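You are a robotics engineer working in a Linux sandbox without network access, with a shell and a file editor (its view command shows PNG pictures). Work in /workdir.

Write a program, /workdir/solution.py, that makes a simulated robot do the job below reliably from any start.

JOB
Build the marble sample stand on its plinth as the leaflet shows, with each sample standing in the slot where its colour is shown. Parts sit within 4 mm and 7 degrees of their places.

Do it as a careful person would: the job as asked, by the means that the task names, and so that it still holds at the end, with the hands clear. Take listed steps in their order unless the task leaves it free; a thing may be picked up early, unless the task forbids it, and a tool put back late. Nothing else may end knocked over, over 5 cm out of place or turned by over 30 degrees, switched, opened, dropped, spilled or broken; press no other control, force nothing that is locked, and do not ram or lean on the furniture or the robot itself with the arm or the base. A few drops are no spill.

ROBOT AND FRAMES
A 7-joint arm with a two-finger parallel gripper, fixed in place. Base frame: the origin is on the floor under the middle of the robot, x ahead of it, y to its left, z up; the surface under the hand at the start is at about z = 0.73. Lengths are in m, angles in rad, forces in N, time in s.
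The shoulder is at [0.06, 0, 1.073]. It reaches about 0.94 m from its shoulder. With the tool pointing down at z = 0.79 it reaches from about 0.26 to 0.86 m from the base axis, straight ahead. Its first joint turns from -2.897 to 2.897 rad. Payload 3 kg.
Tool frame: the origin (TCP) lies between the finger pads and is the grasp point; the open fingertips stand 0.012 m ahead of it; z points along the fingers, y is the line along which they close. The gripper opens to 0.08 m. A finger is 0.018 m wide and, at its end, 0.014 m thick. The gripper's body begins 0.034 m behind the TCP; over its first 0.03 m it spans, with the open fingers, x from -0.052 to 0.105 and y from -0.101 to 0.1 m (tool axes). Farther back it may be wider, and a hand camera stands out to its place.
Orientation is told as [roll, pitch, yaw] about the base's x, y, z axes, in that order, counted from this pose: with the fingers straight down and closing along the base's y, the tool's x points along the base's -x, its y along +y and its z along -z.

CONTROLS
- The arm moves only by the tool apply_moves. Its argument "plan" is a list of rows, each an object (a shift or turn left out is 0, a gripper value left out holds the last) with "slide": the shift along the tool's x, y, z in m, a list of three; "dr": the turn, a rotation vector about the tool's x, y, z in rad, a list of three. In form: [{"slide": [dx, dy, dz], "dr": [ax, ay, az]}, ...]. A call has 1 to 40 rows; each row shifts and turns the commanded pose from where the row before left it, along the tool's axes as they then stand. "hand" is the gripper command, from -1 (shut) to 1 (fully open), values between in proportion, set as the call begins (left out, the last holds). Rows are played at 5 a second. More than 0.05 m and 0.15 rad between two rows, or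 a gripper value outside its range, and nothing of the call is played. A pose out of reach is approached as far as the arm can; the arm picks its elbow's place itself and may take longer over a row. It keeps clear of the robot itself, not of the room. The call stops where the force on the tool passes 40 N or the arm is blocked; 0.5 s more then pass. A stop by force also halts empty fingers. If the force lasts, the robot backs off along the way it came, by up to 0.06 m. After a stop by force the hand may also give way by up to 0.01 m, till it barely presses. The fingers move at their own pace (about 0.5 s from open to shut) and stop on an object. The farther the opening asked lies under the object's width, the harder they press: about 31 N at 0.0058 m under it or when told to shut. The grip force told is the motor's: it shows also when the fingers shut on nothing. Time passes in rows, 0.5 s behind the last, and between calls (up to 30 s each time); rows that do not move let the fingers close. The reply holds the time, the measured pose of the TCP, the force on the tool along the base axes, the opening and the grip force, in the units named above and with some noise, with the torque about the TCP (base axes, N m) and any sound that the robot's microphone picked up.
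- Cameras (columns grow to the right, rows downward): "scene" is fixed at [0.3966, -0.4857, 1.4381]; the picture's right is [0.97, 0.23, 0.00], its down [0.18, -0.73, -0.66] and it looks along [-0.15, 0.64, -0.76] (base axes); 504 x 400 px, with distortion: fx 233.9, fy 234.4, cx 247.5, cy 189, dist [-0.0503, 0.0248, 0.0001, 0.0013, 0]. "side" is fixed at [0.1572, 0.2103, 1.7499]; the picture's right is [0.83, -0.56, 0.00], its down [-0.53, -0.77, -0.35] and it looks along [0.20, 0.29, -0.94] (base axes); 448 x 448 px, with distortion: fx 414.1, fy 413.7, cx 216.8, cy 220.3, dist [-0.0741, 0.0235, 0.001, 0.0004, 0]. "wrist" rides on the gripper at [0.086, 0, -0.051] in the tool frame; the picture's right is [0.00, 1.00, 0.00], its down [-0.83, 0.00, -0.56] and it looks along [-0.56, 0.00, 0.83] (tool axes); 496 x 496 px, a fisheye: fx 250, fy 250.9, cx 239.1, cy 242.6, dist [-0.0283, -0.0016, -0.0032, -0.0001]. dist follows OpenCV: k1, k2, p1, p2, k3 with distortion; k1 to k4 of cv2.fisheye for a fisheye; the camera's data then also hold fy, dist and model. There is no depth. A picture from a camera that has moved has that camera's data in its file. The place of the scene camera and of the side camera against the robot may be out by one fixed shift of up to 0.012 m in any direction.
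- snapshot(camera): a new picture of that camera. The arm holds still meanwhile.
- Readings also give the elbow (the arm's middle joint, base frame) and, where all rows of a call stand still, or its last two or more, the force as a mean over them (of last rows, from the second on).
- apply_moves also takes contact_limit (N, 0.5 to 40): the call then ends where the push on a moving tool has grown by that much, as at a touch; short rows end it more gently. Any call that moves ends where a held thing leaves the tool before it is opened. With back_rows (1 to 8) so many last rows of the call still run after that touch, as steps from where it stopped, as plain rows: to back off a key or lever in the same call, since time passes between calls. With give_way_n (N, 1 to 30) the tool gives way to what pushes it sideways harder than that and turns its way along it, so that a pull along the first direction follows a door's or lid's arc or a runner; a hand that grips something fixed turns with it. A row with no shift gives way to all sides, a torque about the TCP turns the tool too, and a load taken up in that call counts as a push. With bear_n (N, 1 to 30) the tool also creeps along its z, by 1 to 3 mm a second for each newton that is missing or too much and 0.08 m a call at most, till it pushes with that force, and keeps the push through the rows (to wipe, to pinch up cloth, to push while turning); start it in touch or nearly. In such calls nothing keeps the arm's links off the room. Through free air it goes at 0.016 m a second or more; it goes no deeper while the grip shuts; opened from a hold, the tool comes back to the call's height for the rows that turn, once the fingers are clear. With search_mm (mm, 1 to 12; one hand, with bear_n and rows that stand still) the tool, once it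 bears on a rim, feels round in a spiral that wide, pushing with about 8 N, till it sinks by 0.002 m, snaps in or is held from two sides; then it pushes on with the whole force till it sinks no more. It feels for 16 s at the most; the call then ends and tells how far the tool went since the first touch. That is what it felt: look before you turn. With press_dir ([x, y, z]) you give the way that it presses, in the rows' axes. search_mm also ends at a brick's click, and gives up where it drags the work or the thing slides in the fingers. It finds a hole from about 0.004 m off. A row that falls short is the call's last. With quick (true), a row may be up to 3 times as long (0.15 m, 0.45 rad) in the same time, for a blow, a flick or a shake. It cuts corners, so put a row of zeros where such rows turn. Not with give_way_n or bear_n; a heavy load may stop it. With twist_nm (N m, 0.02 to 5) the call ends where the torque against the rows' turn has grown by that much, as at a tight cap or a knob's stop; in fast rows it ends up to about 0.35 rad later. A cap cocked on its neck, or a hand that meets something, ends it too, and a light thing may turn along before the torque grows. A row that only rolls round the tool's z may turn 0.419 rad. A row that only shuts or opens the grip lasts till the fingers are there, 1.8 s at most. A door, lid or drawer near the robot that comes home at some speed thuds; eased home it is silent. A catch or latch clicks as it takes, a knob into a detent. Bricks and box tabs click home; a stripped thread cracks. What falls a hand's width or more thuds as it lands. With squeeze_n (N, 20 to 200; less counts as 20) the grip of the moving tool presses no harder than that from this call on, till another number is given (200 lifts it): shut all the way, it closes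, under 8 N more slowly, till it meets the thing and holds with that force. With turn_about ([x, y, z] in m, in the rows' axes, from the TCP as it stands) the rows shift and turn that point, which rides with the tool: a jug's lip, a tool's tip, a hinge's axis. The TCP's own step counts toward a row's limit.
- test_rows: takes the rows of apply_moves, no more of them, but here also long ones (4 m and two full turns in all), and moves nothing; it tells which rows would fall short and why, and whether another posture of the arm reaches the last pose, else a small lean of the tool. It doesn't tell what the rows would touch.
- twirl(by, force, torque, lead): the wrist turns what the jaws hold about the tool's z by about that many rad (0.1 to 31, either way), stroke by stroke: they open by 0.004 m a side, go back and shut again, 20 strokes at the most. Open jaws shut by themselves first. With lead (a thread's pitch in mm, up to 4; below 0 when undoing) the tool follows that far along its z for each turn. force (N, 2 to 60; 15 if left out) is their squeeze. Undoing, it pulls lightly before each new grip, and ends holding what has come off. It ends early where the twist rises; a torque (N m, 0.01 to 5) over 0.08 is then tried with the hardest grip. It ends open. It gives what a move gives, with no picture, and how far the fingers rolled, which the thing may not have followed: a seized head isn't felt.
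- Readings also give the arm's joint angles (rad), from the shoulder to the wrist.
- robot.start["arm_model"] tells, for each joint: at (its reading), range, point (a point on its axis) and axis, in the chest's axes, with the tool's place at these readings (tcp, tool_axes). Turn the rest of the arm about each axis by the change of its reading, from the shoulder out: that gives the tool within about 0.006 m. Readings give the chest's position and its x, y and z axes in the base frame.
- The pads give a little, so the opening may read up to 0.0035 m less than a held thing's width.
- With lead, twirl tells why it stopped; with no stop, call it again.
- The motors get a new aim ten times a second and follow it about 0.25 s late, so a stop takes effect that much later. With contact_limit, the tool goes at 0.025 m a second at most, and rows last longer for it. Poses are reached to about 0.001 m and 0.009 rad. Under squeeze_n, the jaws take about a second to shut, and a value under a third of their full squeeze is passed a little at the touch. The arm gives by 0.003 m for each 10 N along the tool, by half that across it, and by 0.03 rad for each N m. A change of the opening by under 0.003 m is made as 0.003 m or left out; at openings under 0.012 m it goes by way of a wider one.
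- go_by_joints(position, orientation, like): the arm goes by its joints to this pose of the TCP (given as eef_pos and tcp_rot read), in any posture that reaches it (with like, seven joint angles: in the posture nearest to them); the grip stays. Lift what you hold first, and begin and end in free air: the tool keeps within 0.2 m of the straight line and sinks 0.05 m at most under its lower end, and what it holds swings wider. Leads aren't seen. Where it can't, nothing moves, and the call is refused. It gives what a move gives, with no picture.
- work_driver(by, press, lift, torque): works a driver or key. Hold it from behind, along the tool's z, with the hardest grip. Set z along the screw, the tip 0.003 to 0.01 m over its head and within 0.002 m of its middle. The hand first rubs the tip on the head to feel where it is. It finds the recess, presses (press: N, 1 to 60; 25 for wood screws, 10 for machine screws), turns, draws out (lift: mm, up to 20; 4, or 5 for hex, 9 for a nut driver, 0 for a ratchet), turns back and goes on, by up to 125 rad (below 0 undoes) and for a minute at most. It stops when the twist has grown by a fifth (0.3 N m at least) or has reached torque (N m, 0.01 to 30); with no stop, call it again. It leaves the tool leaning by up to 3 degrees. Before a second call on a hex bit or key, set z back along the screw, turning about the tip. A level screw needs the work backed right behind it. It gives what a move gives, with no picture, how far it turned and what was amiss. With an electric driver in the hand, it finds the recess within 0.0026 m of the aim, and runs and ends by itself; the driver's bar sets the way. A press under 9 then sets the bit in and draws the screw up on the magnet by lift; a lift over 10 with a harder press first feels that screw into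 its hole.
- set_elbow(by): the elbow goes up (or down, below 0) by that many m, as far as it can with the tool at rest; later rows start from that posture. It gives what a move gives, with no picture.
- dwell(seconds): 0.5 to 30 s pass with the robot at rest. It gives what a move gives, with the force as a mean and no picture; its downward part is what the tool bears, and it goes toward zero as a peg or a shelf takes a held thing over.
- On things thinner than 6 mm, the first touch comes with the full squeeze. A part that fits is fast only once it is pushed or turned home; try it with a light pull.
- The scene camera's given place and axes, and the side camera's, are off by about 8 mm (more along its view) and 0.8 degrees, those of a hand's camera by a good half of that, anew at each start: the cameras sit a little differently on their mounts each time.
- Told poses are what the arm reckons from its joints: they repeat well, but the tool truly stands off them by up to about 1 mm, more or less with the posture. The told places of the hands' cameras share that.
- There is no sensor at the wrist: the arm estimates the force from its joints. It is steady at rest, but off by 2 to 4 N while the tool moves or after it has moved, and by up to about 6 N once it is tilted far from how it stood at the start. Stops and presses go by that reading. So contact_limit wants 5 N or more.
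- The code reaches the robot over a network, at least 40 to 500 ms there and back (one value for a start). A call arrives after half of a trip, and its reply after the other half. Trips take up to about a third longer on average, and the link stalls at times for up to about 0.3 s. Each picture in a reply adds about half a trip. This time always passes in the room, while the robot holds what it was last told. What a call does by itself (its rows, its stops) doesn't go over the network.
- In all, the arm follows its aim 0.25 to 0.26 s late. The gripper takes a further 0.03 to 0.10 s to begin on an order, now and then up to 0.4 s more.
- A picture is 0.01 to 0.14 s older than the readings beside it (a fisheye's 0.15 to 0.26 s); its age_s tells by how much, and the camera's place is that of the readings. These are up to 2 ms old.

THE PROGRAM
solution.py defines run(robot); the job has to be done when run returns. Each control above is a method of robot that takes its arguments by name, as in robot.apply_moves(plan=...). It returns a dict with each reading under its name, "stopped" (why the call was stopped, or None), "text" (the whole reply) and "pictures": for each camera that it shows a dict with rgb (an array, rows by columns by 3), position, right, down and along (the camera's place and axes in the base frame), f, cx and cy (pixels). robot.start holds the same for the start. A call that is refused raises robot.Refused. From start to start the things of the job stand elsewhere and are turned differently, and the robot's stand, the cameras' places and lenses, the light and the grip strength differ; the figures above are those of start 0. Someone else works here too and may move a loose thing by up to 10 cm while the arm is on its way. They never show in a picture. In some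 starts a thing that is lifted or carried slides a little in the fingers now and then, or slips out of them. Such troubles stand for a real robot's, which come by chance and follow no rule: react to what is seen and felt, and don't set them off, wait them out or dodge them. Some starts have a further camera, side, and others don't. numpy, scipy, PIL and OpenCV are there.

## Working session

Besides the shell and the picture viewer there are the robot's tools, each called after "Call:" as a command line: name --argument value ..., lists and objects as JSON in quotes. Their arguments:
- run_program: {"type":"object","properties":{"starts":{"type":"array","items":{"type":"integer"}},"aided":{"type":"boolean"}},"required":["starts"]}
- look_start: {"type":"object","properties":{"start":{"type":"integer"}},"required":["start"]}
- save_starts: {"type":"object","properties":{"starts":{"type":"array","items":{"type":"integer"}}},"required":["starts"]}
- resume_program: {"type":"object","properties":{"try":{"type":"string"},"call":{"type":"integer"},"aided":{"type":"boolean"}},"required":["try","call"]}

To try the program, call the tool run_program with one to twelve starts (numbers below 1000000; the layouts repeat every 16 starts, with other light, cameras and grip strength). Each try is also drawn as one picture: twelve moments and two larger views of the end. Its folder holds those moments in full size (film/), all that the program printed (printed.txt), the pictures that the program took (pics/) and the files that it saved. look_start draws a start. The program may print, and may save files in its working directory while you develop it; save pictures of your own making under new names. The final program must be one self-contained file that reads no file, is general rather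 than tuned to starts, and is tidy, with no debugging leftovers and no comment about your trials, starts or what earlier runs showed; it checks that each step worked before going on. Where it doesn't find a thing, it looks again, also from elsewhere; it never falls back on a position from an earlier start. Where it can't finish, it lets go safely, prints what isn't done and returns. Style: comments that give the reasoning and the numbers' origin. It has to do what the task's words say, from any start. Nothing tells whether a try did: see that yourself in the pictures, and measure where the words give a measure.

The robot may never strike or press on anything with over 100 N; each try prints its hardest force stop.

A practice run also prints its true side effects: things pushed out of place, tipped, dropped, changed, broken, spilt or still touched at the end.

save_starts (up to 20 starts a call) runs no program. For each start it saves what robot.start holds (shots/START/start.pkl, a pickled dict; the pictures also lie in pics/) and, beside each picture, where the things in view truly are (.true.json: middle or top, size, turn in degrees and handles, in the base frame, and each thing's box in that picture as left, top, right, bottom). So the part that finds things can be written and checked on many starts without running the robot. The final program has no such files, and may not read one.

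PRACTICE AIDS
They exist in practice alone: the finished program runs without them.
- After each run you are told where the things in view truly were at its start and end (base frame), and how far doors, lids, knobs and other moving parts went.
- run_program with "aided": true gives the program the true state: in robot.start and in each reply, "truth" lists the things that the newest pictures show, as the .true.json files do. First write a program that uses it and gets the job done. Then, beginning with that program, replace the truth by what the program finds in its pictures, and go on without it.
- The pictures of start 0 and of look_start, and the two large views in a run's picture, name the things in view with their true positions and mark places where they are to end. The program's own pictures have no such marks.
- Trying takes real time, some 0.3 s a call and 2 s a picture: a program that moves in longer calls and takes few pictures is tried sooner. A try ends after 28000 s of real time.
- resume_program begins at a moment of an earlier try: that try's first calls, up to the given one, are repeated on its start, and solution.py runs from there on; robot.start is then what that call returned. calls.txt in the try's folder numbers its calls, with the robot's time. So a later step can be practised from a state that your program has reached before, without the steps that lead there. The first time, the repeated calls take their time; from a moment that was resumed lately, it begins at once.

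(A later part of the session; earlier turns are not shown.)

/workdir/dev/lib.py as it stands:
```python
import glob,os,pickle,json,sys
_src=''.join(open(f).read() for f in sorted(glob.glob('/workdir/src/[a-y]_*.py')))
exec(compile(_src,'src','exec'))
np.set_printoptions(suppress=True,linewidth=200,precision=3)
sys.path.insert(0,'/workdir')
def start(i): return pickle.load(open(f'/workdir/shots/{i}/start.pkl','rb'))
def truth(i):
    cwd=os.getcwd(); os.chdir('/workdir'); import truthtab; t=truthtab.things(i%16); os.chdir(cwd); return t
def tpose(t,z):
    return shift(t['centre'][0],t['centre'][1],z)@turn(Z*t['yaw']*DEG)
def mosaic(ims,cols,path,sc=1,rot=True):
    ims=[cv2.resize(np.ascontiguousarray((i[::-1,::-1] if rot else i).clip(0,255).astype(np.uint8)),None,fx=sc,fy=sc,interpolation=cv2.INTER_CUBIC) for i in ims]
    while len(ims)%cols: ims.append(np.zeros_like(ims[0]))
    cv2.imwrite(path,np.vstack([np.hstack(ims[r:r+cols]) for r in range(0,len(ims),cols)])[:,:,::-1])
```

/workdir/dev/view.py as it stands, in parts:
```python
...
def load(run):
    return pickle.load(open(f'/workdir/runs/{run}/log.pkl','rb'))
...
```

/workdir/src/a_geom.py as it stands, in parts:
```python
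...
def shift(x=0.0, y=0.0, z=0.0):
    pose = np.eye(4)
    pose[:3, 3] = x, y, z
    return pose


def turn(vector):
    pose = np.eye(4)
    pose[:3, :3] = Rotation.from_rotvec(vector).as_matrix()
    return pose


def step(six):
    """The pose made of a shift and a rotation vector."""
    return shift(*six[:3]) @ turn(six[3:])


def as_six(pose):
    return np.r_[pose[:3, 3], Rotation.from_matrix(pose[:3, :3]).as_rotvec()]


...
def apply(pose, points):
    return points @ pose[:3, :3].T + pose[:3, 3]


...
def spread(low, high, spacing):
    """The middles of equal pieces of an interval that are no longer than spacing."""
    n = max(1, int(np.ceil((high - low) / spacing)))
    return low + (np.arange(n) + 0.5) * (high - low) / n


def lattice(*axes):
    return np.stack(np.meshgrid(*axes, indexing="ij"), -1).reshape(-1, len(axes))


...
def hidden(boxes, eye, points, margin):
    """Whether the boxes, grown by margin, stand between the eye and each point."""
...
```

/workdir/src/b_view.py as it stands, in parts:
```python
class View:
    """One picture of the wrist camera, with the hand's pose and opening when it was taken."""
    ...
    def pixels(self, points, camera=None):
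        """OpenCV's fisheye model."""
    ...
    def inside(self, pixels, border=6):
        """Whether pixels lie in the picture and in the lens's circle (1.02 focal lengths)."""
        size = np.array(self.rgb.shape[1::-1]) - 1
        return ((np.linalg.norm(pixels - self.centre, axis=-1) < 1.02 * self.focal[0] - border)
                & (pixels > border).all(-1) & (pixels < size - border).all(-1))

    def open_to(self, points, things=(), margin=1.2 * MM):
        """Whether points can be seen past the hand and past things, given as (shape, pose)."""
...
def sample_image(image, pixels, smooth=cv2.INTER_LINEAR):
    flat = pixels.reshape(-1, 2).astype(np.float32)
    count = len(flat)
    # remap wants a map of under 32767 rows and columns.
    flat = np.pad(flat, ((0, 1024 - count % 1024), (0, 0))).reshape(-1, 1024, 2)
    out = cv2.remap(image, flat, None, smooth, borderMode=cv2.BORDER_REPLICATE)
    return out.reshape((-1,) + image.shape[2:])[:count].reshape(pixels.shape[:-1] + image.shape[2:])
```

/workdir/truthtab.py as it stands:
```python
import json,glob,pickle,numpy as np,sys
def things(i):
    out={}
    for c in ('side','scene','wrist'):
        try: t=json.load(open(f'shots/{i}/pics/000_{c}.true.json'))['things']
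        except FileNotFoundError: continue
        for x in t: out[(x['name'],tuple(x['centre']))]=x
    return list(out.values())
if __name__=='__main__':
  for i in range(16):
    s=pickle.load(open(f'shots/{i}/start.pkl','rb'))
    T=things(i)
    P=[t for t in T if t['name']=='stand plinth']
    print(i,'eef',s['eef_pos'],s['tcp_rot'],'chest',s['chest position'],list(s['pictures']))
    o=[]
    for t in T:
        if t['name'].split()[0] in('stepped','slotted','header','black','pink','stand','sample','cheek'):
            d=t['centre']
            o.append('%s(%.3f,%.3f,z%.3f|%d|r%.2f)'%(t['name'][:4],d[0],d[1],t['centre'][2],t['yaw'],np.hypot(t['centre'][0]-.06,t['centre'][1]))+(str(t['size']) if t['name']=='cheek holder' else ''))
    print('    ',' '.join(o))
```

View /workdir/start0/pics/000_wrist.png

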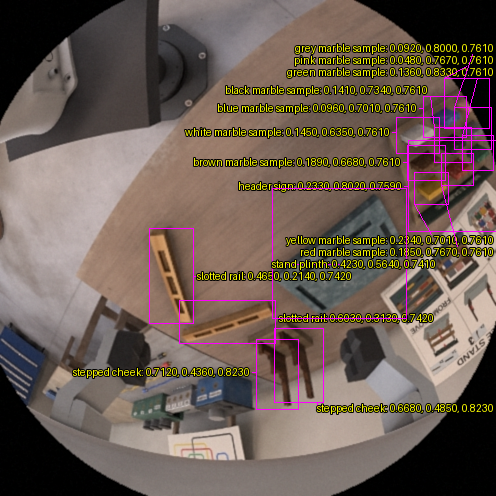

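View /workdir/start0/pics/000_scene.png

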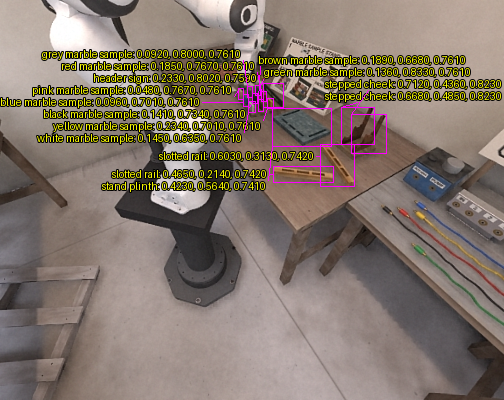

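```bash
cd /workdir; cat dev/view.py; cat dev/fitplinth.py; cat dev/vis0.py; python truthtab.py; cat > /tmp/m.py <<'E'
exec(open('/workdir/dev/lib.py').read())
L=pickle.load(open('/workdir/runs/003_start9/log.pkl','rb'))
ims=[L[i][1]['pictures']['wrist']['rgb'] for i in (0,1,4,12,13,15,18,20,24)]
mosaic(ims,3,'/tmp/a.png')
print(L[1][1]['pictures']['wrist'].keys())
print(start(0).keys()); print(start(0)['arm_model'])
E
python /tmp/m.py
```

```text
import pickle,cv2,numpy as np
def load(run):
    return pickle.load(open(f'/workdir/runs/{run}/log.pkl','rb'))
def mosaic(ims,cols,path,sc=1,rot=True):
    ims=[cv2.resize(np.ascontiguousarray(i[::-1,::-1] if rot else i),None,fx=sc,fy=sc,interpolation=cv2.INTER_CUBIC) for i in ims]
    while len(ims)%cols: ims.append(np.zeros_like(ims[0]))
    cv2.imwrite(path,np.vstack([np.hstack(ims[r:r+cols]) for r in range(0,len(ims),cols)])[:,:,::-1])
from view import *
from vis0 import *
import sys
L=load('003_start9')
V=[View(r['pictures']['wrist']) for t,r in L]
ids=[1,2,3,4,5,6,7,8,9,10,13,14,15,16,18,19,20,21,22]
def Rz(a): return Rot.from_euler('z',a).as_matrix()
names='cu cw v0 v1 pitch sl sv sw W D'.split()
d0=np.array([.104,.013,-.037,.077,.062,.051,-.059,.013,.25,.176])
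def model(d):
    cu,cw,v0,v1,pitch,sl,sv,sw,W,D=d
    rects=[(s*cu-cw/2,s*cu+cw/2,v0,v1) for s in(-1,1)]+[(k*pitch-sl/2,k*pitch+sl/2,sv-sw/2,sv+sw/2) for k in(-1,0,1)]
    P=[];T=[];N=[]
    for i,(a,b,c,e) in enumerate(rects):
        nu,nv=((3,20) if i<2 else (10,3))
        for t in np.linspace(0,1,nu):
            u=a+.003+(b-a-.006)*t
            P+= [(u,c,0),(u,e,0)];T+=[(1,0,0)]*2;N+=[(0,-1,0),(0,1,0)]
        for t in np.linspace(0,1,nv):
            v=c+.003+(e-c-.006)*t
            P+= [(a,v,0),(b,v,0)];T+=[(0,1,0)]*2;N+=[(-1,0,0),(1,0,0)]
    return np.array(P),np.array(T,float),np.array(N,float)
def world(x,P): return P@Rz(x[3]).T+x[:3]
def free(uv):
    u,v=uv[...,0],uv[...,1]
    return (np.hypot(u-239,v-243)<235)&(v<400)&(v>5)&~((v>292)&(np.abs(np.abs(u-239)-140)<60))
def run(ext,gamma):
  he=np.zeros(10 if ext else 6);x=np.array([.648,0,.752,-np.pi/2]);d=d0.copy();bias=0
  for it,rng in enumerate((8,5,3,2,2)):
    obs=[]
    P,T,N=model(d)
    for i in ids:
        v=V[i];uv=v.proj(world(x,P),he);t=v.proj(world(x,P+T*1e-4),he)-uv;n=v.proj(world(x,P+N*1e-4),he)-uv
        t/=np.linalg.norm(t,axis=1)[:,None];nn=np.c_[-t[:,1],t[:,0]];nn*=np.sign((nn*n).sum(1))[:,None]
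        s=np.arange(-rng-1,rng+1.01,.25)
        pr=(v.samp(uv[:,None]+s[None,:,None]*nn[:,None]).mean(-1).clip(0)/255)**gamma
        g=pr[:,4:]-pr[:,:-4]; sg=s[2:-2]; j=g.argmax(1); ok=free(uv)&(j>0)&(j<g.shape[1]-1)&((nn*n).sum(1)*1e4*.013>5)&(pr.max(1)>pr.min(1)*1.5**gamma)
        j=j.clip(1,g.shape[1]-2);r=np.arange(len(j));a,b,c=g[r,j-1],g[r,j],g[r,j+1]
        off=sg[j]+.25*.5*(a-c)/(a-2*b+c-1e-9)
        obs.append((v,np.where(ok)[0],(uv+off[:,None]*nn)[ok],nn[ok]))
    nh=len(he)
    def res(z,split=False):
        he,x,d,b=z[:nh],z[nh:nh+4],np.r_[z[nh+4:nh+12],.25,.176],z[-1]
        P=world(x,model(d)[0])
        r=[((v.proj(P[k],he)-q)*n).sum(1)+b for v,k,q,n in obs]
        return r if split else np.concatenate(r)
    z=least_squares(res,np.r_[he,x,d[:8],bias],loss='cauchy',f_scale=.3 if it>1 else 1,x_scale='jac').x
    he,x,d,bias=z[:nh],z[nh:nh+4],np.r_[z[nh+4:nh+12],.25,.176],z[-1]
  print('he',(he[:3]*1000).round(2),np.degrees(he[3:6]).round(3),he[6:].round(4),'x',x[:3].round(4),np.degrees(x[3]).round(2),'bias',round(bias,3))
  print(dict(zip(names,(d*1000).round(2).tolist())))
  print([(len(r),round(float(np.median(np.abs(r))),2)) for r in res(z,True) if len(r)])
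  return he
if __name__=='__main__':
  he=run(0,1);np.save('he9.npy',he);run(0,2.2);run(1,1)
import numpy as np, cv2
from scipy.spatial.transform import Rotation as Rot
from scipy.optimize import least_squares
from scipy import ndimage as ndi
class View:
    def __init__(s,pic):
        s.pic=pic; s.rgb=pic['rgb']; s.img=s.rgb.astype(np.float32)
        s.p=np.array(pic['position'],float)
        M=np.array([pic['right'],pic['down'],pic['along']],float).T
        U,_,Vt=np.linalg.svd(M); s.R=U@Vt
        s.f=np.array([pic['f'],pic.get('fy',pic['f'])]); s.c=np.array([pic['cx'],pic['cy']]); s.k=np.array(pic['dist'])
    def pose(s,he):
        return s.p+s.R@he[:3], s.R@Rot.from_rotvec(he[3:6]).as_matrix()
    def proj(s,P,he):
        p,R=s.pose(he); Q=(P-p)@R
        r=np.hypot(Q[...,0],Q[...,1])+1e-12; t=np.arctan2(r,Q[...,2]); t2=t*t;k=s.k
        td=t*(1+t2*(k[0]+t2*(k[1]+t2*(k[2]+t2*k[3]))))
        f=s.f; c=s.c
        if len(he)>6: f=f*(1+he[6]); c=c+he[7:9]*100; td=td+he[9]*t**3
        return Q[...,:2]*(td/r)[...,None]*f+c
    def samp(s,uv):
        sh=uv.shape[:-1]; uv=uv.reshape(-1,2)
        return np.stack([ndi.map_coordinates(s.img[...,c],[uv[:,1],uv[:,0]],order=3,mode='nearest') for c in range(3)],-1).reshape(sh+(3,))
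def ortho(v,he,o,a,b,ra,rb,res=0.00025):
    A,B=np.meshgrid(np.arange(ra[0],ra[1],res),np.arange(rb[1],rb[0],-res))
    P=o+A[...,None]*a+B[...,None]*b
    uv=v.proj(P,he).astype(np.float32)
    return cv2.remap(v.rgb,uv[...,0],uv[...,1],cv2.INTER_CUBIC)
def grid(im,ra,rb,res=0.00025,step=0.01):
    im=im.copy()
    for x in np.arange(np.ceil(ra[0]/step)*step,ra[1],step):
        i=int(round((x-ra[0])/res))
        if i<im.shape[1]: im[::4,i]=(255,255,0); cv2.putText(im,'%d'%round(x*1000),(i+1,10),0,0.33,(255,255,255))
    for y in np.arange(np.ceil(rb[0]/step)*step,rb[1],step):
        i=int(round((rb[1]-y)/res))
        if i<im.shape[0]: im[i,::4]=(255,255,0); cv2.putText(im,'%d'%round(y*1000),(1,i-1),0,0.33,(255,255,255))
    return im
class PV(View):
    def proj(s,P,he=None):
        Q=(P-s.p)@s.R; x=Q[...,0]/Q[...,2];y=Q[...,1]/Q[...,2];r2=x*x+y*y;k=s.k
        g=1+k[0]*r2+k[1]*r2*r2
        return np.stack([x*g+2*k[2]*x*y+k[3]*(r2+2*x*x),y*g+k[2]*(r2+2*y*y)+2*k[3]*x*y],-1)*s.f+s.c
0 eef [0.2033, 0.3475, 1.0627] [0.0, -0.001, 0.0] chest [-0.0001, -0.0001, 1.0729] ['scene', 'wrist', 'side']
     step(0.668,0.485,z0.823|-49|r0.78) step(0.712,0.436,z0.823|-49|r0.78) slot(0.465,0.214,z0.742|-176|r0.46) slot(0.603,0.313,z0.742|-61|r0.63) head(0.233,0.802,z0.759|-54|r0.82) blac(0.141,0.734,z0.761|-54|r0.74) pink(0.048,0.767,z0.761|-54|r0.77) stan(0.423,0.564,z0.741|-45|r0.67)
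1 eef [0.3774, 0.3126, 1.0293] [0.002, 0.002, -0.002] chest [0.0001, -0.0001, 1.0729] ['scene', 'wrist', 'side']
     step(0.727,-0.338,z0.823|-104|r0.75) step(0.711,-0.402,z0.823|-104|r0.77) slot(0.421,-0.282,z0.742|169|r0.46) slot(0.605,-0.364,z0.742|-91|r0.66) head(0.625,0.187,z0.759|-97|r0.60) blac(0.511,0.201,z0.761|-97|r0.49) pink(0.467,0.289,z0.761|-97|r0.50) samp(0.541,0.197,z0.739|-97|r0.52)
2 eef [0.4049, -0.1535, 1.0714] [0.0, 0.0, 0.0] chest [0.0, 0.0, 1.073] ['scene', 'wrist', 'side']
     step(0.857,-0.198,z0.823|-117|r0.82) step(0.827,-0.257,z0.823|-117|r0.81) slot(0.417,-0.071,z0.742|59|r0.36) slot(0.659,-0.316,z0.742|-121|r0.68) head(0.754,0.243,z0.759|-95|r0.74) blac(0.640,0.253,z0.761|-95|r0.63) pink(0.592,0.339,z0.761|-95|r0.63) stan(0.648,-0.050,z0.741|-90|r0.59)
3 eef [0.1852, 0.5227, 1.0265] [0.0, 0.0, 0.0] chest [0.0001, -0.0, 1.0731] ['scene', 'wrist', 'side']
     step(0.762,0.419,z0.823|-52|r0.82) step(0.803,0.368,z0.823|-52|r0.83) slot(0.513,0.164,z0.742|134|r0.48) slot(0.709,0.221,z0.742|-59|r0.69) head(0.404,0.745,z0.759|-48|r0.82) blac(0.319,0.667,z0.761|-48|r0.72) pink(0.224,0.691,z0.761|-48|r0.71) samp(0.342,0.688,z0.739|-48|r0.74)
4 eef [0.5089, 0.0866, 1.0151] [0.0, 0.0, 0.0] chest [-0.0001, 0.0001, 1.0732] ['scene', 'wrist', 'side']
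     step(0.761,-0.191,z0.823|-94|r0.73) step(0.756,-0.257,z0.823|-94|r0.74) slot(0.513,-0.162,z0.742|2|r0.48) slot(0.512,-0.351,z0.742|1|r0.57) head(0.744,0.289,z0.759|-104|r0.74) blac(0.633,0.317,z0.761|-104|r0.65) pink(0.599,0.410,z0.761|-104|r0.68) stan(0.648,0.000,z0.741|-90|r0.59) samp(0.662,0.310,z0.739|-104|r0.68)
5 eef [0.4792, -0.1235, 1.0488] [0.0, 0.0, 0.002] chest [-0.0, -0.0, 1.073] ['scene', 'wrist', 'side']
     step(0.744,-0.223,z0.823|-77|r0.72) step(0.759,-0.287,z0.823|-77|r0.76) slot(0.564,-0.319,z0.742|-63|r0.60) slot(0.369,-0.050,z0.742|73|r0.31) head(0.647,0.289,z0.759|-97|r0.65) blac(0.533,0.303,z0.761|-97|r0.56) pink(0.488,0.391,z0.761|-97|r0.58) stan(0.648,0.000,z0.741|-90|r0.59) chee(0.751,-0.255,z0.742|-77|r0.74)[0.12, 0.14, 0.024]
6 eef [0.4062, 0.2648, 1.064] [0.0, 0.0, 0.0] chest [-0.0001, 0.0, 1.0729] ['scene', 'wrist', 'side']
     step(0.695,0.362,z0.823|-53|r0.73) step(0.735,0.310,z0.823|-53|r0.74) slot(0.527,0.160,z0.742|62|r0.49) slot(0.788,0.259,z0.742|45|r0.77) head(0.370,0.740,z0.759|-48|r0.80) blac(0.285,0.662,z0.761|-48|r0.70) pink(0.189,0.686,z0.761|-48|r0.70) stan(0.529,0.458,z0.741|-45|r0.66)
7 eef [0.0702, 0.5321, 1.0792] [0.0, 0.0, 0.0] chest [0.0001, 0.0001, 1.073] ['scene', 'wrist', 'side']
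     step(0.733,0.453,z0.823|-49|r0.81) step(0.777,0.403,z0.823|-49|r0.82) slot(0.495,0.212,z0.742|-18|r0.48) slot(0.690,0.274,z0.742|-57|r0.69) head(0.265,0.714,z0.759|-41|r0.74) blac(0.189,0.627,z0.761|-41|r0.64) pink(0.091,0.641,z0.761|-41|r0.64) samp(0.209,0.650,z0.739|-41|r0.67)
8 eef [0.3628, 0.3226, 1.072] [0.002, -0.002, 0.002] chest [-0.0001, -0.0001, 1.0732] ['scene', 'wrist', 'side']
     step(0.812,0.380,z0.823|-48|r0.84) step(0.856,0.331,z0.823|-48|r0.86) slot(0.620,0.171,z0.742|141|r0.59) slot(0.754,0.202,z0.742|-36|r0.72) head(0.412,0.669,z0.759|-48|r0.76) blac(0.327,0.591,z0.761|-48|r0.65) pink(0.231,0.614,z0.761|-48|r0.64) stan(0.600,0.458,z0.741|-45|r0.71) samp(0.349,0.611,z0.739|-48|r0.68)
9 eef [0.4826, 0.0507, 1.0518] [0.0, 0.0, 0.0] chest [0.0, -0.0, 1.0731] ['scene', 'wrist', 'side']
     step(0.809,-0.176,z0.823|-91|r0.77) step(0.808,-0.242,z0.823|-91|r0.79) slot(0.386,-0.285,z0.742|-44|r0.43) slot(0.625,-0.274,z0.742|-98|r0.63) head(0.704,0.331,z0.759|-85|r0.72) blac(0.590,0.321,z0.761|-85|r0.62) pink(0.528,0.397,z0.761|-85|r0.61) stan(0.648,0.000,z0.741|-90|r0.59) samp(0.620,0.323,z0.739|-85|r0.65)
10 eef [0.4787, 0.1682, 0.9885] [0.0, 0.0, 0.0] chest [0.0002, -0.0001, 1.073] ['scene', 'wrist', 'side']
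     step(0.743,0.498,z0.823|-39|r0.85) step(0.794,0.456,z0.823|-39|r0.86) slot(0.596,0.155,z0.742|-36|r0.56) slot(0.718,0.197,z0.742|-24|r0.69) head(0.328,0.622,z0.759|-40|r0.68) blac(0.254,0.534,z0.761|-40|r0.57) pink(0.156,0.545,z0.761|-40|r0.55) stan(0.564,0.423,z0.741|-45|r0.66)
11 eef [0.4693, 0.1115, 1.0004] [0.0, 0.0, 0.0] chest [0.0, 0.0, 1.073] ['scene', 'wrist', 'side']
     step(0.711,-0.099,z0.823|-69|r0.66) step(0.734,-0.161,z0.823|-69|r0.69) slot(0.429,-0.009,z0.742|63|r0.37) slot(0.560,-0.162,z0.742|95|r0.53) head(0.647,0.411,z0.759|-81|r0.72) blac(0.534,0.393,z0.761|-81|r0.62) pink(0.467,0.466,z0.761|-81|r0.62) stan(0.648,0.100,z0.741|-90|r0.60) samp(0.563,0.398,z0.739|-81|r0.64)
12 eef [0.2452, 0.3656, 1.0423] [0.0, 0.0, 0.0] chest [0.0001, -0.0, 1.0732] ['scene', 'wrist', 'side']
     step(0.642,0.513,z0.823|-63|r0.78) step(0.672,0.455,z0.823|-63|r0.76) slot(0.290,0.353,z0.742|-105|r0.42) slot(0.581,0.317,z0.742|-60|r0.61) head(0.241,0.792,z0.759|-39|r0.81) blac(0.169,0.703,z0.761|-39|r0.71) pink(0.070,0.712,z0.761|-39|r0.71) stan(0.423,0.564,z0.741|-45|r0.67)
13 eef [0.3722, 0.2704, 1.0574] [0.0, 0.0, 0.0] chest [0.0001, 0.0001, 1.0729] ['scene', 'wrist', 'side']
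     step(0.717,-0.320,z0.823|-92|r0.73) step(0.714,-0.386,z0.823|-92|r0.76) slot(0.486,-0.117,z0.742|96|r0.44) slot(0.503,-0.380,z0.742|104|r0.58) head(0.717,0.168,z0.759|-114|r0.68) blac(0.611,0.214,z0.761|-114|r0.59) pink(0.594,0.311,z0.761|-114|r0.62)
14 eef [0.1202, 0.5359, 1.017] [0.0, 0.0, 0.002] chest [0.0002, 0.0001, 1.073] ['scene', 'wrist', 'side']
     step(0.776,0.425,z0.823|-47|r0.83) step(0.821,0.377,z0.823|-47|r0.85) slot(0.566,0.067,z0.742|-27|r0.51) slot(0.776,0.192,z0.742|-150|r0.74) head(0.330,0.664,z0.759|-59|r0.72) blac(0.232,0.605,z0.761|-59|r0.63) pink(0.142,0.647,z0.761|-59|r0.65) samp(0.257,0.620,z0.739|-59|r0.65)
15 eef [0.4053, 0.1794, 1.0591] [0.0, 0.0, 0.0] chest [-0.0001, -0.0001, 1.0729] ['scene', 'wrist', 'side']
     step(0.615,0.441,z0.823|-54|r0.71) step(0.654,0.387,z0.823|-54|r0.71) slot(0.600,0.284,z0.742|-48|r0.61) slot(0.444,0.306,z0.742|155|r0.49) head(0.270,0.831,z0.759|-37|r0.86) blac(0.201,0.739,z0.761|-37|r0.75) pink(0.102,0.745,z0.761|-37|r0.75)
dict_keys(['position', 'right', 'down', 'along', 'f', 'cx', 'cy', 'fy', 'dist', 'model', 'age_s', 'rgb'])
dict_keys(['stopped', 'text', 'time', 'eef_pos', 'tcp_rot', 'ft_force', 'wrist_torque', 'grip_width', 'finger_force', 'joint angles', 'elbow', 'chest position', 'chest axes', 'pictures', 'arm_model'])
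{'at': [1.15803, -0.52447, 0.02025, 2.61189, 0.01239, 1.05383, 1.16972], 'range': [[-2.86234, 2.86234], [-1.72788, 1.72788], [-2.86234, 2.86234], [0.10472, 3.03687], [-2.86234, 2.86234], [-0.57596, 3.12414], [-3.64774, 2.07694]], 'point': [[0.06, 0.0, 0.0], [0.06, 0.0, 0.0], [-0.0035, -0.1449, 0.2735], [0.0236, -0.0789, 0.3148], [0.169, 0.2664, 0.1968], [0.169, 0.2664, 0.1968], [0.2033, 0.3475, 0.0898]], 'axis': [[0.0, 0.0, 1.0], [-0.916, 0.4011, 0.0], [-0.2008, -0.4587, 0.8656], [-0.9229, 0.385, -0.0101], [0.3394, 0.8004, -0.4941], [-0.9205, 0.3907, 0.0007], [-0.0006, 0.0004, -1.0]], 'slides': [False, False, False, False, False, False, False], 'tcp': [0.2033, 0.3475, -0.0102], 'tool_axes': [[-1.0, 0.0004, 0.0006], [0.0004, 1.0, 0.0004], [-0.0006, 0.0004, -1.0]]}
```

View /tmp/a.png

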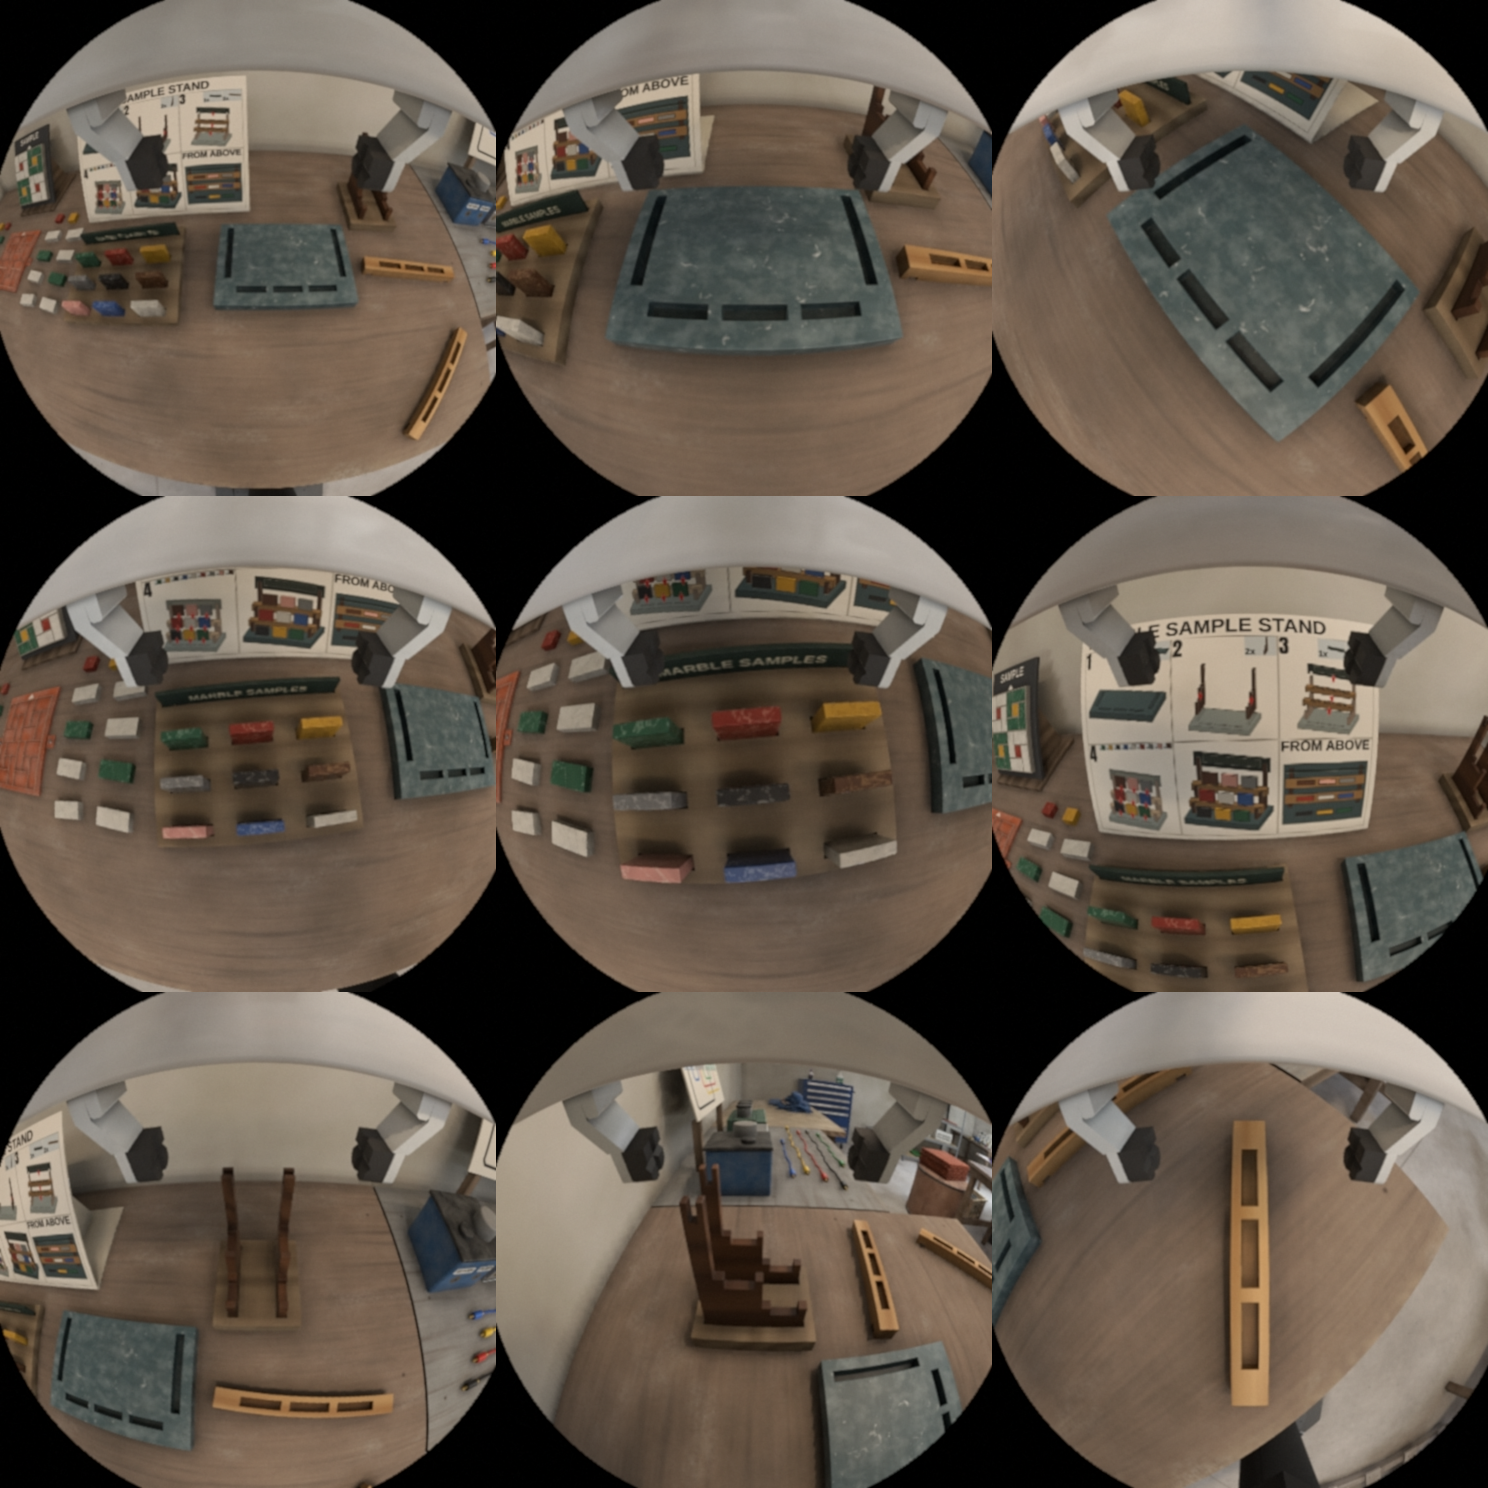

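```bash
cd /workdir; df -h . | tail -1; ls runs/003_start9 runs/003_start9/pics | head -30; cat runs/003_start9/pics/002*.json | head -50; head -12 runs/003_start9/calls.txt
cat > src/c_fit.py <<'E'


class Edges:
    """The edge pieces of posed shapes that a view should show, and the edges found beside each."""

    PEAKS = 6       # candidates kept for each piece
    PITCH = 0.5     # px between the samples of a profile

    def __init__(self, view, parts, others, reach):
        eye = view.camera[:3, 3]
        middle, run, dark, owner = [], [], [], []
        for k, (shape, pose) in enumerate(parts):
            local_eye = apply(inv(pose), eye)
            facing = np.einsum("nfk,nk->nf", shape.faces, local_eye - shape.middle) > 0
            keep = facing.any(1) & ~hidden(shape.solids, local_eye, shape.middle, -0.2 * MM)
            keep[keep] = view.open_to(apply(pose, shape.middle[keep]),
                                      list(parts[:k]) + list(parts[k + 1:]) + list(others))
            # Across the rim of a slot in a top face, the slot's side is the darker one.
            across = shape.faces.sum(1)
            into_slot = (across - Z) * (shape.rim & (across[:, 2] > 0))[:, None]
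            middle.append(apply(pose, shape.middle[keep]))
            run.append(shape.run[keep] @ pose[:3, :3].T)
            dark.append(into_slot[keep] @ pose[:3, :3].T)
            owner.append(np.full(keep.sum(), k))
        middle, run, dark, owner = map(np.concatenate, (middle, run, dark, owner))
        along = view.pixels(middle + run / 2) - view.pixels(middle - run / 2)
        length = np.linalg.norm(along, axis=1)
        keep = length > 1
        self.view, self.points, self.owner = view, middle[keep], owner[keep]
        self.weight = np.minimum(length[keep] / 6, 1)
        self.pixels, along = view.pixels(self.points), along[keep]
        self.normal = np.c_[-along[:, 1], along[:, 0]] / length[keep, None]
        side = view.pixels(self.points + dark[keep] * MM) - self.pixels
        self.find_peaks(along, np.sign((side * self.normal).sum(1)), reach)

    def find_peaks(self, along, dark_side, reach):
        offsets = np.arange(-np.ceil(reach) - 2, np.ceil(reach) + 2.01, self.PITCH)
        spots = (self.pixels[:, None, None] + offsets[:, None, None] * self.normal[:, None, None]
                 + spread(-0.5, 0.5, 0.25)[:, None] * along[:, None, None])
        profile = sample_image(self.view.light, spots, cv2.INTER_CUBIC).mean(2).clip(0)
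        slope = np.linalg.norm(profile[:, 5:-1] - profile[:, 1:-5], axis=2)
        before, here, after = slope[:, :-2], slope[:, 1:-1], slope[:, 2:]
        peak = (here > before) & (here >= after)
        place = offsets[4:-4] + self.PITCH * 0.5 * (before - after) / np.minimum(
            before - 2 * here + after, -1e-9)
        # Contrast is a ratio, so that it doesn't depend on the light; 0.006 stands for the grain.
        logs = np.log(profile + 0.006)
        jump = logs[:, 7:-1] - logs[:, 1:-7]
        grey = jump.mean(2)
        contrast = np.sqrt(grey ** 2 + 4 * ((jump - grey[..., None]) ** 2).sum(2))
        quality = peak * contrast ** 2 / (contrast ** 2 + 0.3 ** 2)
        quality *= grey * dark_side[:, None] <= 0
        quality *= self.view.inside(spots[:, 4:-4, 0], 3)
        best = np.argsort(-quality, axis=1)[:, :self.PEAKS]
        self.quality = np.take_along_axis(quality, best, 1)
        self.place = np.where(self.quality > 0, np.take_along_axis(place, best, 1), 0)

    def offsets(self, move):
        """How far across itself each piece goes in the picture if the shapes move (px)."""
        return ((self.view.pixels(apply(move, self.points)) - self.pixels) * self.normal).sum(1)

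    def slopes(self, frame):
        """The same for each of the six small shifts and turns of frame."""
        back = inv(frame)
        return np.stack([self.offsets(frame @ step(six) @ back) for six in 1e-5 * np.eye(6)], 1) / 1e-5


def agreement(place, quality, offsets, width):
    """For each piece, how well its best candidate matches the offset, and where that one lies."""
    miss = place - offsets[:, None]
    match = quality / (1 + (miss / width) ** 2) ** 2
    best = match.argmax(1)[:, None]
    return np.take_along_axis(match, best, 1)[:, 0], np.take_along_axis(miss, best, 1)[:, 0]


class Fit:
    """Moves posed shapes, as one body, until their edges lie on those in the views.

    sigma says how far the body may be off, as shifts along and turns about the axes of frame.
    span gives the same as ranges (three of them at most) that are first tried out on a grid.
    The result is `move`, to be put before the poses, and `support`, the share of edges found.
    """

    NOISE = 0.6     # px for each piece: twice the scatter, as neighbouring pieces err alike

    def __init__(self, views, parts, frame, sigma, others=(), span=None):
        self.views, self.parts, self.others, self.frame = views, parts, others, frame
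        self.sigma = np.maximum(sigma, 1e-7)
        self.six, self.cover = np.zeros(6), np.diag(self.sigma ** 2)
        if span is not None:
            self.search(np.asarray(span, float))
        for widths in ((2.5, 1.8, 1.3), (1.0, 0.8, 0.8)):
            self.refine(widths)
        self.pose = self.move @ frame

    @property
    def move(self):
        return self.frame @ step(self.six) @ inv(self.frame)

    def measure(self, reach):
        parts = [(shape, self.move @ pose) for shape, pose in self.parts]
        self.edges = [Edges(view, parts, self.others, reach) for view in self.views]
        slopes = [edges.slopes(self.move @ self.frame) for edges in self.edges]
        return [np.concatenate(rows) for rows in (
            slopes, [e.place for e in self.edges], [e.quality for e in self.edges],
            [e.weight for e in self.edges])]

    def search(self, span):
        slopes = self.measure(1)[0]
        if len(slopes) < 5:
            return
        # The grid is as fine as 1.2 px for most pieces, but has 25 steps a side at most.
        travel = np.percentile(np.abs(slopes), 85, axis=0) * span
        counts = np.minimum(np.ceil(travel / 1.2), 12).astype(int)
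        grid = lattice(*[np.linspace(-s, s, 2 * n + 1) if n else [0] for s, n in zip(span, counts)])
        width = max(1.2, (travel / np.maximum(counts, 1)).max())
        reach = min(np.percentile(np.abs(slopes) @ span, 85) + 2, 45)
        slopes, place, quality, weight = self.measure(reach)
        bins = np.arange(-np.ceil(reach), np.ceil(reach) + 0.01, 0.5)
        table = (quality[:, None] / (1 + ((place[:, None] - bins[:, None]) / width) ** 2) ** 2).max(2)
        table[:, [0, -1]] = 0
        score = np.zeros(len(grid))
        for row, slope, share in zip(table, slopes, weight):
            score += share * row[np.rint((grid @ slope - bins[0]) * 2).astype(int).clip(0, len(bins) - 1)]
        # Among equally good matches the one nearest to the guess wins.
        score *= 1 - 0.04 * ((grid / np.maximum(span, 1e-9)) ** 2).sum(1)
        self.six = grid[score.argmax()]

    def refine(self, widths):
        slopes, place, quality, weight = self.measure(2 * widths[0] + 1)
        change, prior = np.zeros(6), np.diag(self.sigma ** -2.0)
        for width in np.repeat(widths, 2):
            match, miss = agreement(place, quality, slopes @ change, width)
            pull = slopes.T * (match * weight / self.NOISE ** 2)
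            self.cover = np.linalg.inv(pull @ slopes + prior)
            change += self.cover @ (pull @ miss - prior @ (self.six + change))
        self.six = as_six(step(self.six) @ step(change))
        match = agreement(place, quality, slopes @ change, 1.5)[0]
        self.count = weight.sum()
        self.support = (match * weight).sum() / max(self.count, 5)


def loose(across, up, tilt, yaw):
    """A sigma or span in mm and degrees, for a frame whose z points up."""
    return np.array([across * MM, across * MM, up * MM, tilt * DEG, tilt * DEG, yaw * DEG])
E
cat >> dev/lib.py <<'E'
def overlay(view,parts,others=(),sc=3,crop=True,pad=25,col=(0,255,255)):
    e=Edges(view,parts,others,3)
    im=cv2.resize(((view.rgb/255)**0.75*255).clip(0,255).astype(np.uint8),None,fx=sc,fy=sc,interpolation=cv2.INTER_CUBIC)
    m,miss=agreement(e.place,e.quality,np.zeros(len(e.place)),1.5)
    for p,q in zip(e.pixels,m):
        cv2.circle(im,tuple(np.rint(((p+.5)*sc-.5)*8).astype(int).tolist()),8,(0,255,0) if q>.4 else (255,255,0) if q>.15 else (255,0,0),-1,cv2.LINE_AA,3)
    if crop and len(e.pixels):
        a=(e.pixels.min(0)-pad).clip(0).astype(int)*sc;b=(e.pixels.max(0)+pad).astype(int)*sc
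        im=im[a[1]:b[1],a[0]:b[0]]
    return im[::-1,::-1]
def sheet(ims,path,W=1500):
    rows=[];row=[];w=0
    for i in ims:
        if row and w+i.shape[1]>W: rows.append(row);row=[];w=0
        row.append(i);w+=i.shape[1]+4
    rows.append(row);out=[]
    W=max(sum(i.shape[1]+4 for i in r) for r in rows)
    for r in rows:
        h=max(i.shape[0] for i in r)+4;c=np.zeros((h,W,3),np.uint8);x=0
        for i in r: c[:i.shape[0],x:x+i.shape[1]]=i;x+=i.shape[1]+4
        out.append(c)
    cv2.imwrite(path,np.vstack(out)[:,:,::-1])
def six(p): s=as_six(p); return np.r_[s[:3]/MM,s[3:]/DEG].round(2)
E
cat > /tmp/t1.py <<'E'
exec(open('/workdir/dev/lib.py').read())
import time
L=pickle.load(open('/workdir/runs/003_start9/log.pkl','rb'))
he=step(np.load('/workdir/dev/he9.npy'))
V=[View(r['pictures']['wrist'],.08,he) for t,r in L]
P=shift(.648,0,.752)@turn(-Z*90*DEG)
ims=[]
for i in range(0,11):
    t=time.time()
    P0=P@step(loose(8,0,0,3)*np.random.uniform(-1,1,6))
    f=Fit([V[i]],[(PLINTH,P0)],P0,loose(10,3,.5,5),span=loose(12,0,0,5))
    print(i,six(inv(P)@f.pose),round(f.support,2),round(f.count),np.sqrt(np.diag(f.cover))/loose(1,1,1,1),round(time.time()-t,2))
T=truth(9)
for t in T:
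    if t['name'].split()[0] not in('stepped','slotted','header') and 'marble' not in t['name']: continue
    sh,z,ids={'stepped':(CHEEK,.736,(18,19,20,21,22)),'slotted':(RAIL,.754,(0,18,24,25,26)),'header':(HEADER,.736,(12,13,14,15,16))}.get(t['name'].split()[0],(SAMPLE,.736,(12,13,14)))
    P=tpose(t,z);print(t['name'])
    for i in ids:
        P0=P@step(loose(4,0,0,2)*np.random.uniform(-1,1,6))
        f=Fit([V[i]],[(sh,P0)],P0,loose(10,.5,.1,5),span=loose(6,0,0,3))
        print('  ',i,six(inv(P)@f.pose),round(f.support,2),round(f.count),np.sqrt(np.diag(f.cover))/loose(1,1,1,1))
        if i in(18,20,13,24) and f.count>5 and len(ims)<16: ims.append(overlay(V[i],[(sh,f.pose)],pad=12))
sheet(ims,'/tmp/a.png')
E
python /tmp/t1.py
```

```text
/dev/vda        252G  1.5G   80G   2% /
runs/003_start9:
calls.txt
film
film.png
log.pkl
pics
printed.txt
solution.py

runs/003_start9/pics:
000_scene.json
000_scene.png
000_side.json
000_side.png
000_wrist.json
000_wrist.png
002_wrist.json
002_wrist.png
004_wrist.json
004_wrist.png
007_wrist.json
007_wrist.png
009_wrist.json
009_wrist.png
012_wrist.json
012_wrist.png
014_wrist.json
014_wrist.png
017_wrist.json
017_wrist.png
{"position": [0.3958, 0.0514, 1.1328], "right": [-0.0, 1.0, 0.0013], "down": [0.8263, -0.0007, 0.5632], "along": [0.5632, 0.001, -0.8263], "f": 250.0, "cx": 239.1, "cy": 242.6, "fy": 250.9, "dist": [-0.0283, -0.0016, -0.0032, -0.0001], "model": "fisheye", "age_s": 0.25}1 1.0 s apply_moves
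2 1.5 s snapshot
3 3.9 s apply_moves
4 4.5 s snapshot
5 6.4 s apply_moves
6 6.9 s snapshot
7 8.7 s apply_moves
8 9.2 s snapshot
9 12.0 s apply_moves
10 12.5 s snapshot
11 16.6 s apply_moves
12 17.1 s snapshot
0 [-0.56  0.18 -0.59  0.24  0.03  0.08] 0.9 166 [0.206 0.317 0.543 0.215 0.278 0.143] 0.04
1 [-0.93  0.35  0.15  0.29  0.1   0.04] 0.84 298 [0.124 0.064 0.108 0.085 0.104 0.049] 0.06
2 [-1.28 -0.07 -0.02  0.04  0.11  0.1 ] 0.9 240 [0.139 0.056 0.104 0.117 0.122 0.044] 0.04
3 [-1.28  0.13  0.27  0.19  0.09  0.1 ] 0.87 236 [0.154 0.093 0.101 0.153 0.131 0.059] 0.04
4 [-1.23  0.07  0.08  0.23  0.16  0.07] 0.89 270 [0.094 0.059 0.111 0.111 0.09  0.04 ] 0.05
5 [-1.54 -0.08 -0.12  0.24 -0.15  0.09] 0.89 275 [0.1   0.06  0.11  0.111 0.092 0.041] 0.05
6 [-1.27 -0.   -0.31  0.27 -0.17  0.12] 0.88 271 [0.084 0.087 0.101 0.124 0.082 0.045] 0.05
7 [-1.11 -0.03 -0.06  0.19  0.27  0.07] 0.88 272 [0.082 0.086 0.099 0.126 0.08  0.043] 0.05
8 [-1.28 -0.05  0.01  0.56 -0.14  0.14] 0.81 252 [0.171 0.087 0.22  0.172 0.2   0.066] 0.04
9 [-1.2   0.19  0.89  0.46  0.14  0.08] 0.88 204 [0.127 0.043 0.088 0.077 0.084 0.037] 0.04
10 [-1.41 -0.16 -0.38  0.33 -0.08  0.02] 0.86 245 [0.057 0.087 0.109 0.125 0.066 0.042] 0.05
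stepped cheek
   18 [-1.38  0.21  0.21 -0.02  0.02  0.01] 0.59 93 [0.191 0.527 0.444 0.099 0.087 0.237]
   19 [-1.11  0.06 -0.02 -0.05 -0.02  0.07] 0.49 120 [0.258 0.303 0.359 0.094 0.09  0.225]
   20 [-1.27 -0.33 -0.07  0.05  0.04  0.82] 0.59 128 [0.292 0.188 0.301 0.081 0.092 0.318]
   21 [-1.16 -0.44 -0.21  0.05  0.01  0.6 ] 0.56 141 [0.328 0.166 0.217 0.073 0.097 0.369]
   22 [-1.22 -0.22 -0.07 -0.   -0.03  0.19] 0.57 79 [0.268 0.278 0.467 0.093 0.095 0.345]
stepped cheek
   18 [-1.47  0.49  0.13 -0.02 -0.01  0.3 ] 0.58 93 [0.2   0.609 0.457 0.099 0.091 0.235]
   19 [-1.    0.09 -0.19 -0.04 -0.02 -0.08] 0.58 113 [0.342 0.269 0.363 0.093 0.094 0.296]
   20 [-1.34  0.15 -0.19 -0.04 -0.    0.09] 0.62 113 [0.465 0.2   0.335 0.085 0.098 0.462]
   21 [-1.64 -0.25 -0.09  0.03  0.01  0.47] 0.47 122 [0.624 0.208 0.305 0.089 0.099 0.628]
   22 [-1.72 -0.27 -0.04 -0.04  0.   -0.01] 0.61 83 [0.348 0.248 0.462 0.09  0.097 0.399]
slotted rail
   0 [-0.54  0.72 -0.09 -0.    0.    0.24] 0.82 96 [0.463 0.379 0.481 0.1   0.098 0.193]
   18 [-1.82  2.98  0.    0.    0.    1.21] 0.0 0 [10.  10.   0.5  0.1  0.1  5. ]
   24 [-0.81  0.22 -0.14  0.   -0.03  0.32] 0.91 154 [0.141 0.044 0.24  0.1   0.09  0.041]
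   25 [-0.73  0.49 -0.02  0.03 -0.01  0.33] 0.83 201 [0.144 0.135 0.196 0.095 0.085 0.07 ]
   26 [-0.6   0.33 -0.29  0.   -0.05  0.28] 0.91 140 [0.138 0.048 0.226 0.1   0.087 0.043]
slotted rail
   0 [-1.43  0.12  0.    0.    0.01  0.56] 0.77 77 [0.574 0.41  0.487 0.1   0.098 0.217]
   18 [-1.74  0.58 -0.24  0.    0.01  0.57] 0.94 112 [0.237 0.09  0.434 0.1   0.099 0.083]
   24 [-2.61 -0.94  0.08  0.01  0.   -1.31] 0.6 56 [0.614 0.726 0.476 0.1   0.1   0.335]
   25 [-1.44  1.29  0.16  0.02  0.01  0.36] 0.78 77 [0.327 0.751 0.391 0.099 0.096 0.26 ]
   26 [-2.2   0.75  0.19  0.02 -0.    0.26] 0.81 76 [0.39  0.7   0.35  0.099 0.099 0.289]
header sign
   12 [-1.42  0.46  0.11 -0.    0.    0.13] 0.58 94 [0.503 0.298 0.452 0.099 0.1   0.135]
   13 [-3.78  5.93  0.43 -0.09 -0.    0.25] 0.58 82 [10.     0.308  0.476  0.094  0.1    0.145]
   14 [-0.09  7.46 -0.03  0.01 -0.   -3.26] 0.39 95 [0.952 0.605 0.444 0.099 0.1   0.235]
   15 [ 0.01  3.82  0.06 -0.01  0.    0.24] 0.56 101 [0.649 0.228 0.489 0.095 0.1   0.126]
   16 [-0.74  0.8  -0.22  0.08  0.    0.1 ] 0.59 96 [0.349 0.171 0.495 0.096 0.1   0.098]
black marble sample
   12 [-0.87 -0.54 -0.    0.   -0.    0.04] 0.67 25 [0.421 0.223 0.496 0.098 0.1   0.81 ]
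   13 [-0.78 -0.52 -0.14 -0.   -0.    0.73] 0.63 28 [0.266 0.148 0.477 0.1   0.1   0.471]
   14 [-1.39 -0.06 -0.13 -0.01  0.01  0.86] 0.5 48 [0.204 0.275 0.453 0.099 0.1   0.497]
yellow marble sample
   12 [-0.46 -0.16 -0.09  0.   -0.    0.64] 0.61 30 [0.403 0.311 0.496 0.1   0.1   0.919]
   13 [-0.28  0.41 -0.27  0.03 -0.    1.73] 0.57 44 [0.33  0.213 0.49  0.098 0.099 0.517]
   14 [-0.73  0.45 -0.32 -0.    0.01  1.05] 0.59 47 [0.364 0.474 0.474 0.099 0.099 0.636]
green marble sample
   12 [-1.36  0.09 -0.06  0.01  0.    0.31] 0.61 30 [0.387 0.323 0.494 0.1   0.1   0.898]
   13 [-1.46  0.34 -0.21  0.02  0.   -0.28] 0.55 44 [0.345 0.217 0.477 0.099 0.099 0.477]
   14 [-1.5   0.55 -0.28 -0.   -0.01  0.3 ] 0.51 49 [0.311 0.466 0.459 0.099 0.099 0.643]
red marble sample
   12 [-0.72 -0.43 -0.07  0.    0.    0.81] 0.61 26 [0.399 0.318 0.496 0.1   0.1   0.991]
   13 [-0.09 -0.26 -0.25  0.02 -0.01  0.64] 0.58 41 [0.264 0.21  0.483 0.099 0.1   0.514]
   14 [-0.56 -0.21 -0.15 -0.01 -0.   -0.02] 0.57 44 [0.2   0.445 0.447 0.099 0.1   0.729]
white marble sample
   12 [-0.85 -0.96 -0.08 -0.02  0.   -0.63] 0.75 27 [0.457 0.206 0.498 0.099 0.1   0.694]
   13 [-0.53 -1.12 -0.15 -0.01 -0.    0.21] 0.54 44 [0.329 0.209 0.49  0.098 0.099 0.457]
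   14 [-0.67 -0.17 -0.25  0.03  0.    1.08] 0.59 51 [0.35  0.135 0.486 0.096 0.1   0.32 ]
blue marble sample
   12 [-0.6  -0.26 -0.09 -0.01 -0.    0.61] 0.64 25 [0.421 0.238 0.496 0.1   0.1   0.881]
   13 [-0.57 -0.84 -0.26  0.01 -0.   -0.61] 0.63 42 [0.247 0.195 0.473 0.097 0.1   0.492]
   14 [-0.77 -0.61 -0.05 -0.06 -0.   -0.12] 0.66 44 [0.243 0.121 0.456 0.092 0.1   0.362]
brown marble sample
   12 [-0.55  0.35 -0.04 -0.01 -0.    0.85] 0.66 26 [0.455 0.231 0.497 0.098 0.1   0.796]
   13 [-0.15  0.13 -0.03 -0.   -0.01  1.48] 0.52 31 [0.355 0.172 0.496 0.1   0.099 0.518]
   14 [ 2.19  3.63  0.12 -0.01  0.   -0.13] 0.45 50 [0.352 0.261 0.484 0.098 0.099 0.466]
pink marble sample
   12 [-1.45 -0.81 -0.08 -0.02 -0.    0.98] 0.76 27 [0.506 0.201 0.497 0.099 0.1   0.682]
   13 [-1.63 -1.06 -0.2  -0.01  0.    0.24] 0.58 44 [0.333 0.211 0.486 0.098 0.099 0.45 ]
   14 [-2.08 -0.37 -0.26  0.02 -0.   -0.75] 0.58 52 [0.304 0.133 0.47  0.097 0.099 0.315]
grey marble sample
   12 [-1.37  0.24 -0.07 -0.   -0.   -0.03] 0.66 26 [0.415 0.243 0.495 0.099 0.1   0.829]
   13 [-1.69 -0.05 -0.25  0.   -0.    0.95] 0.71 31 [0.365 0.157 0.483 0.1   0.1   0.474]
   14 [-2.29  0.92 -0.37 -0.   -0.   -1.17] 0.48 51 [0.31  0.285 0.471 0.099 0.099 0.497]
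```

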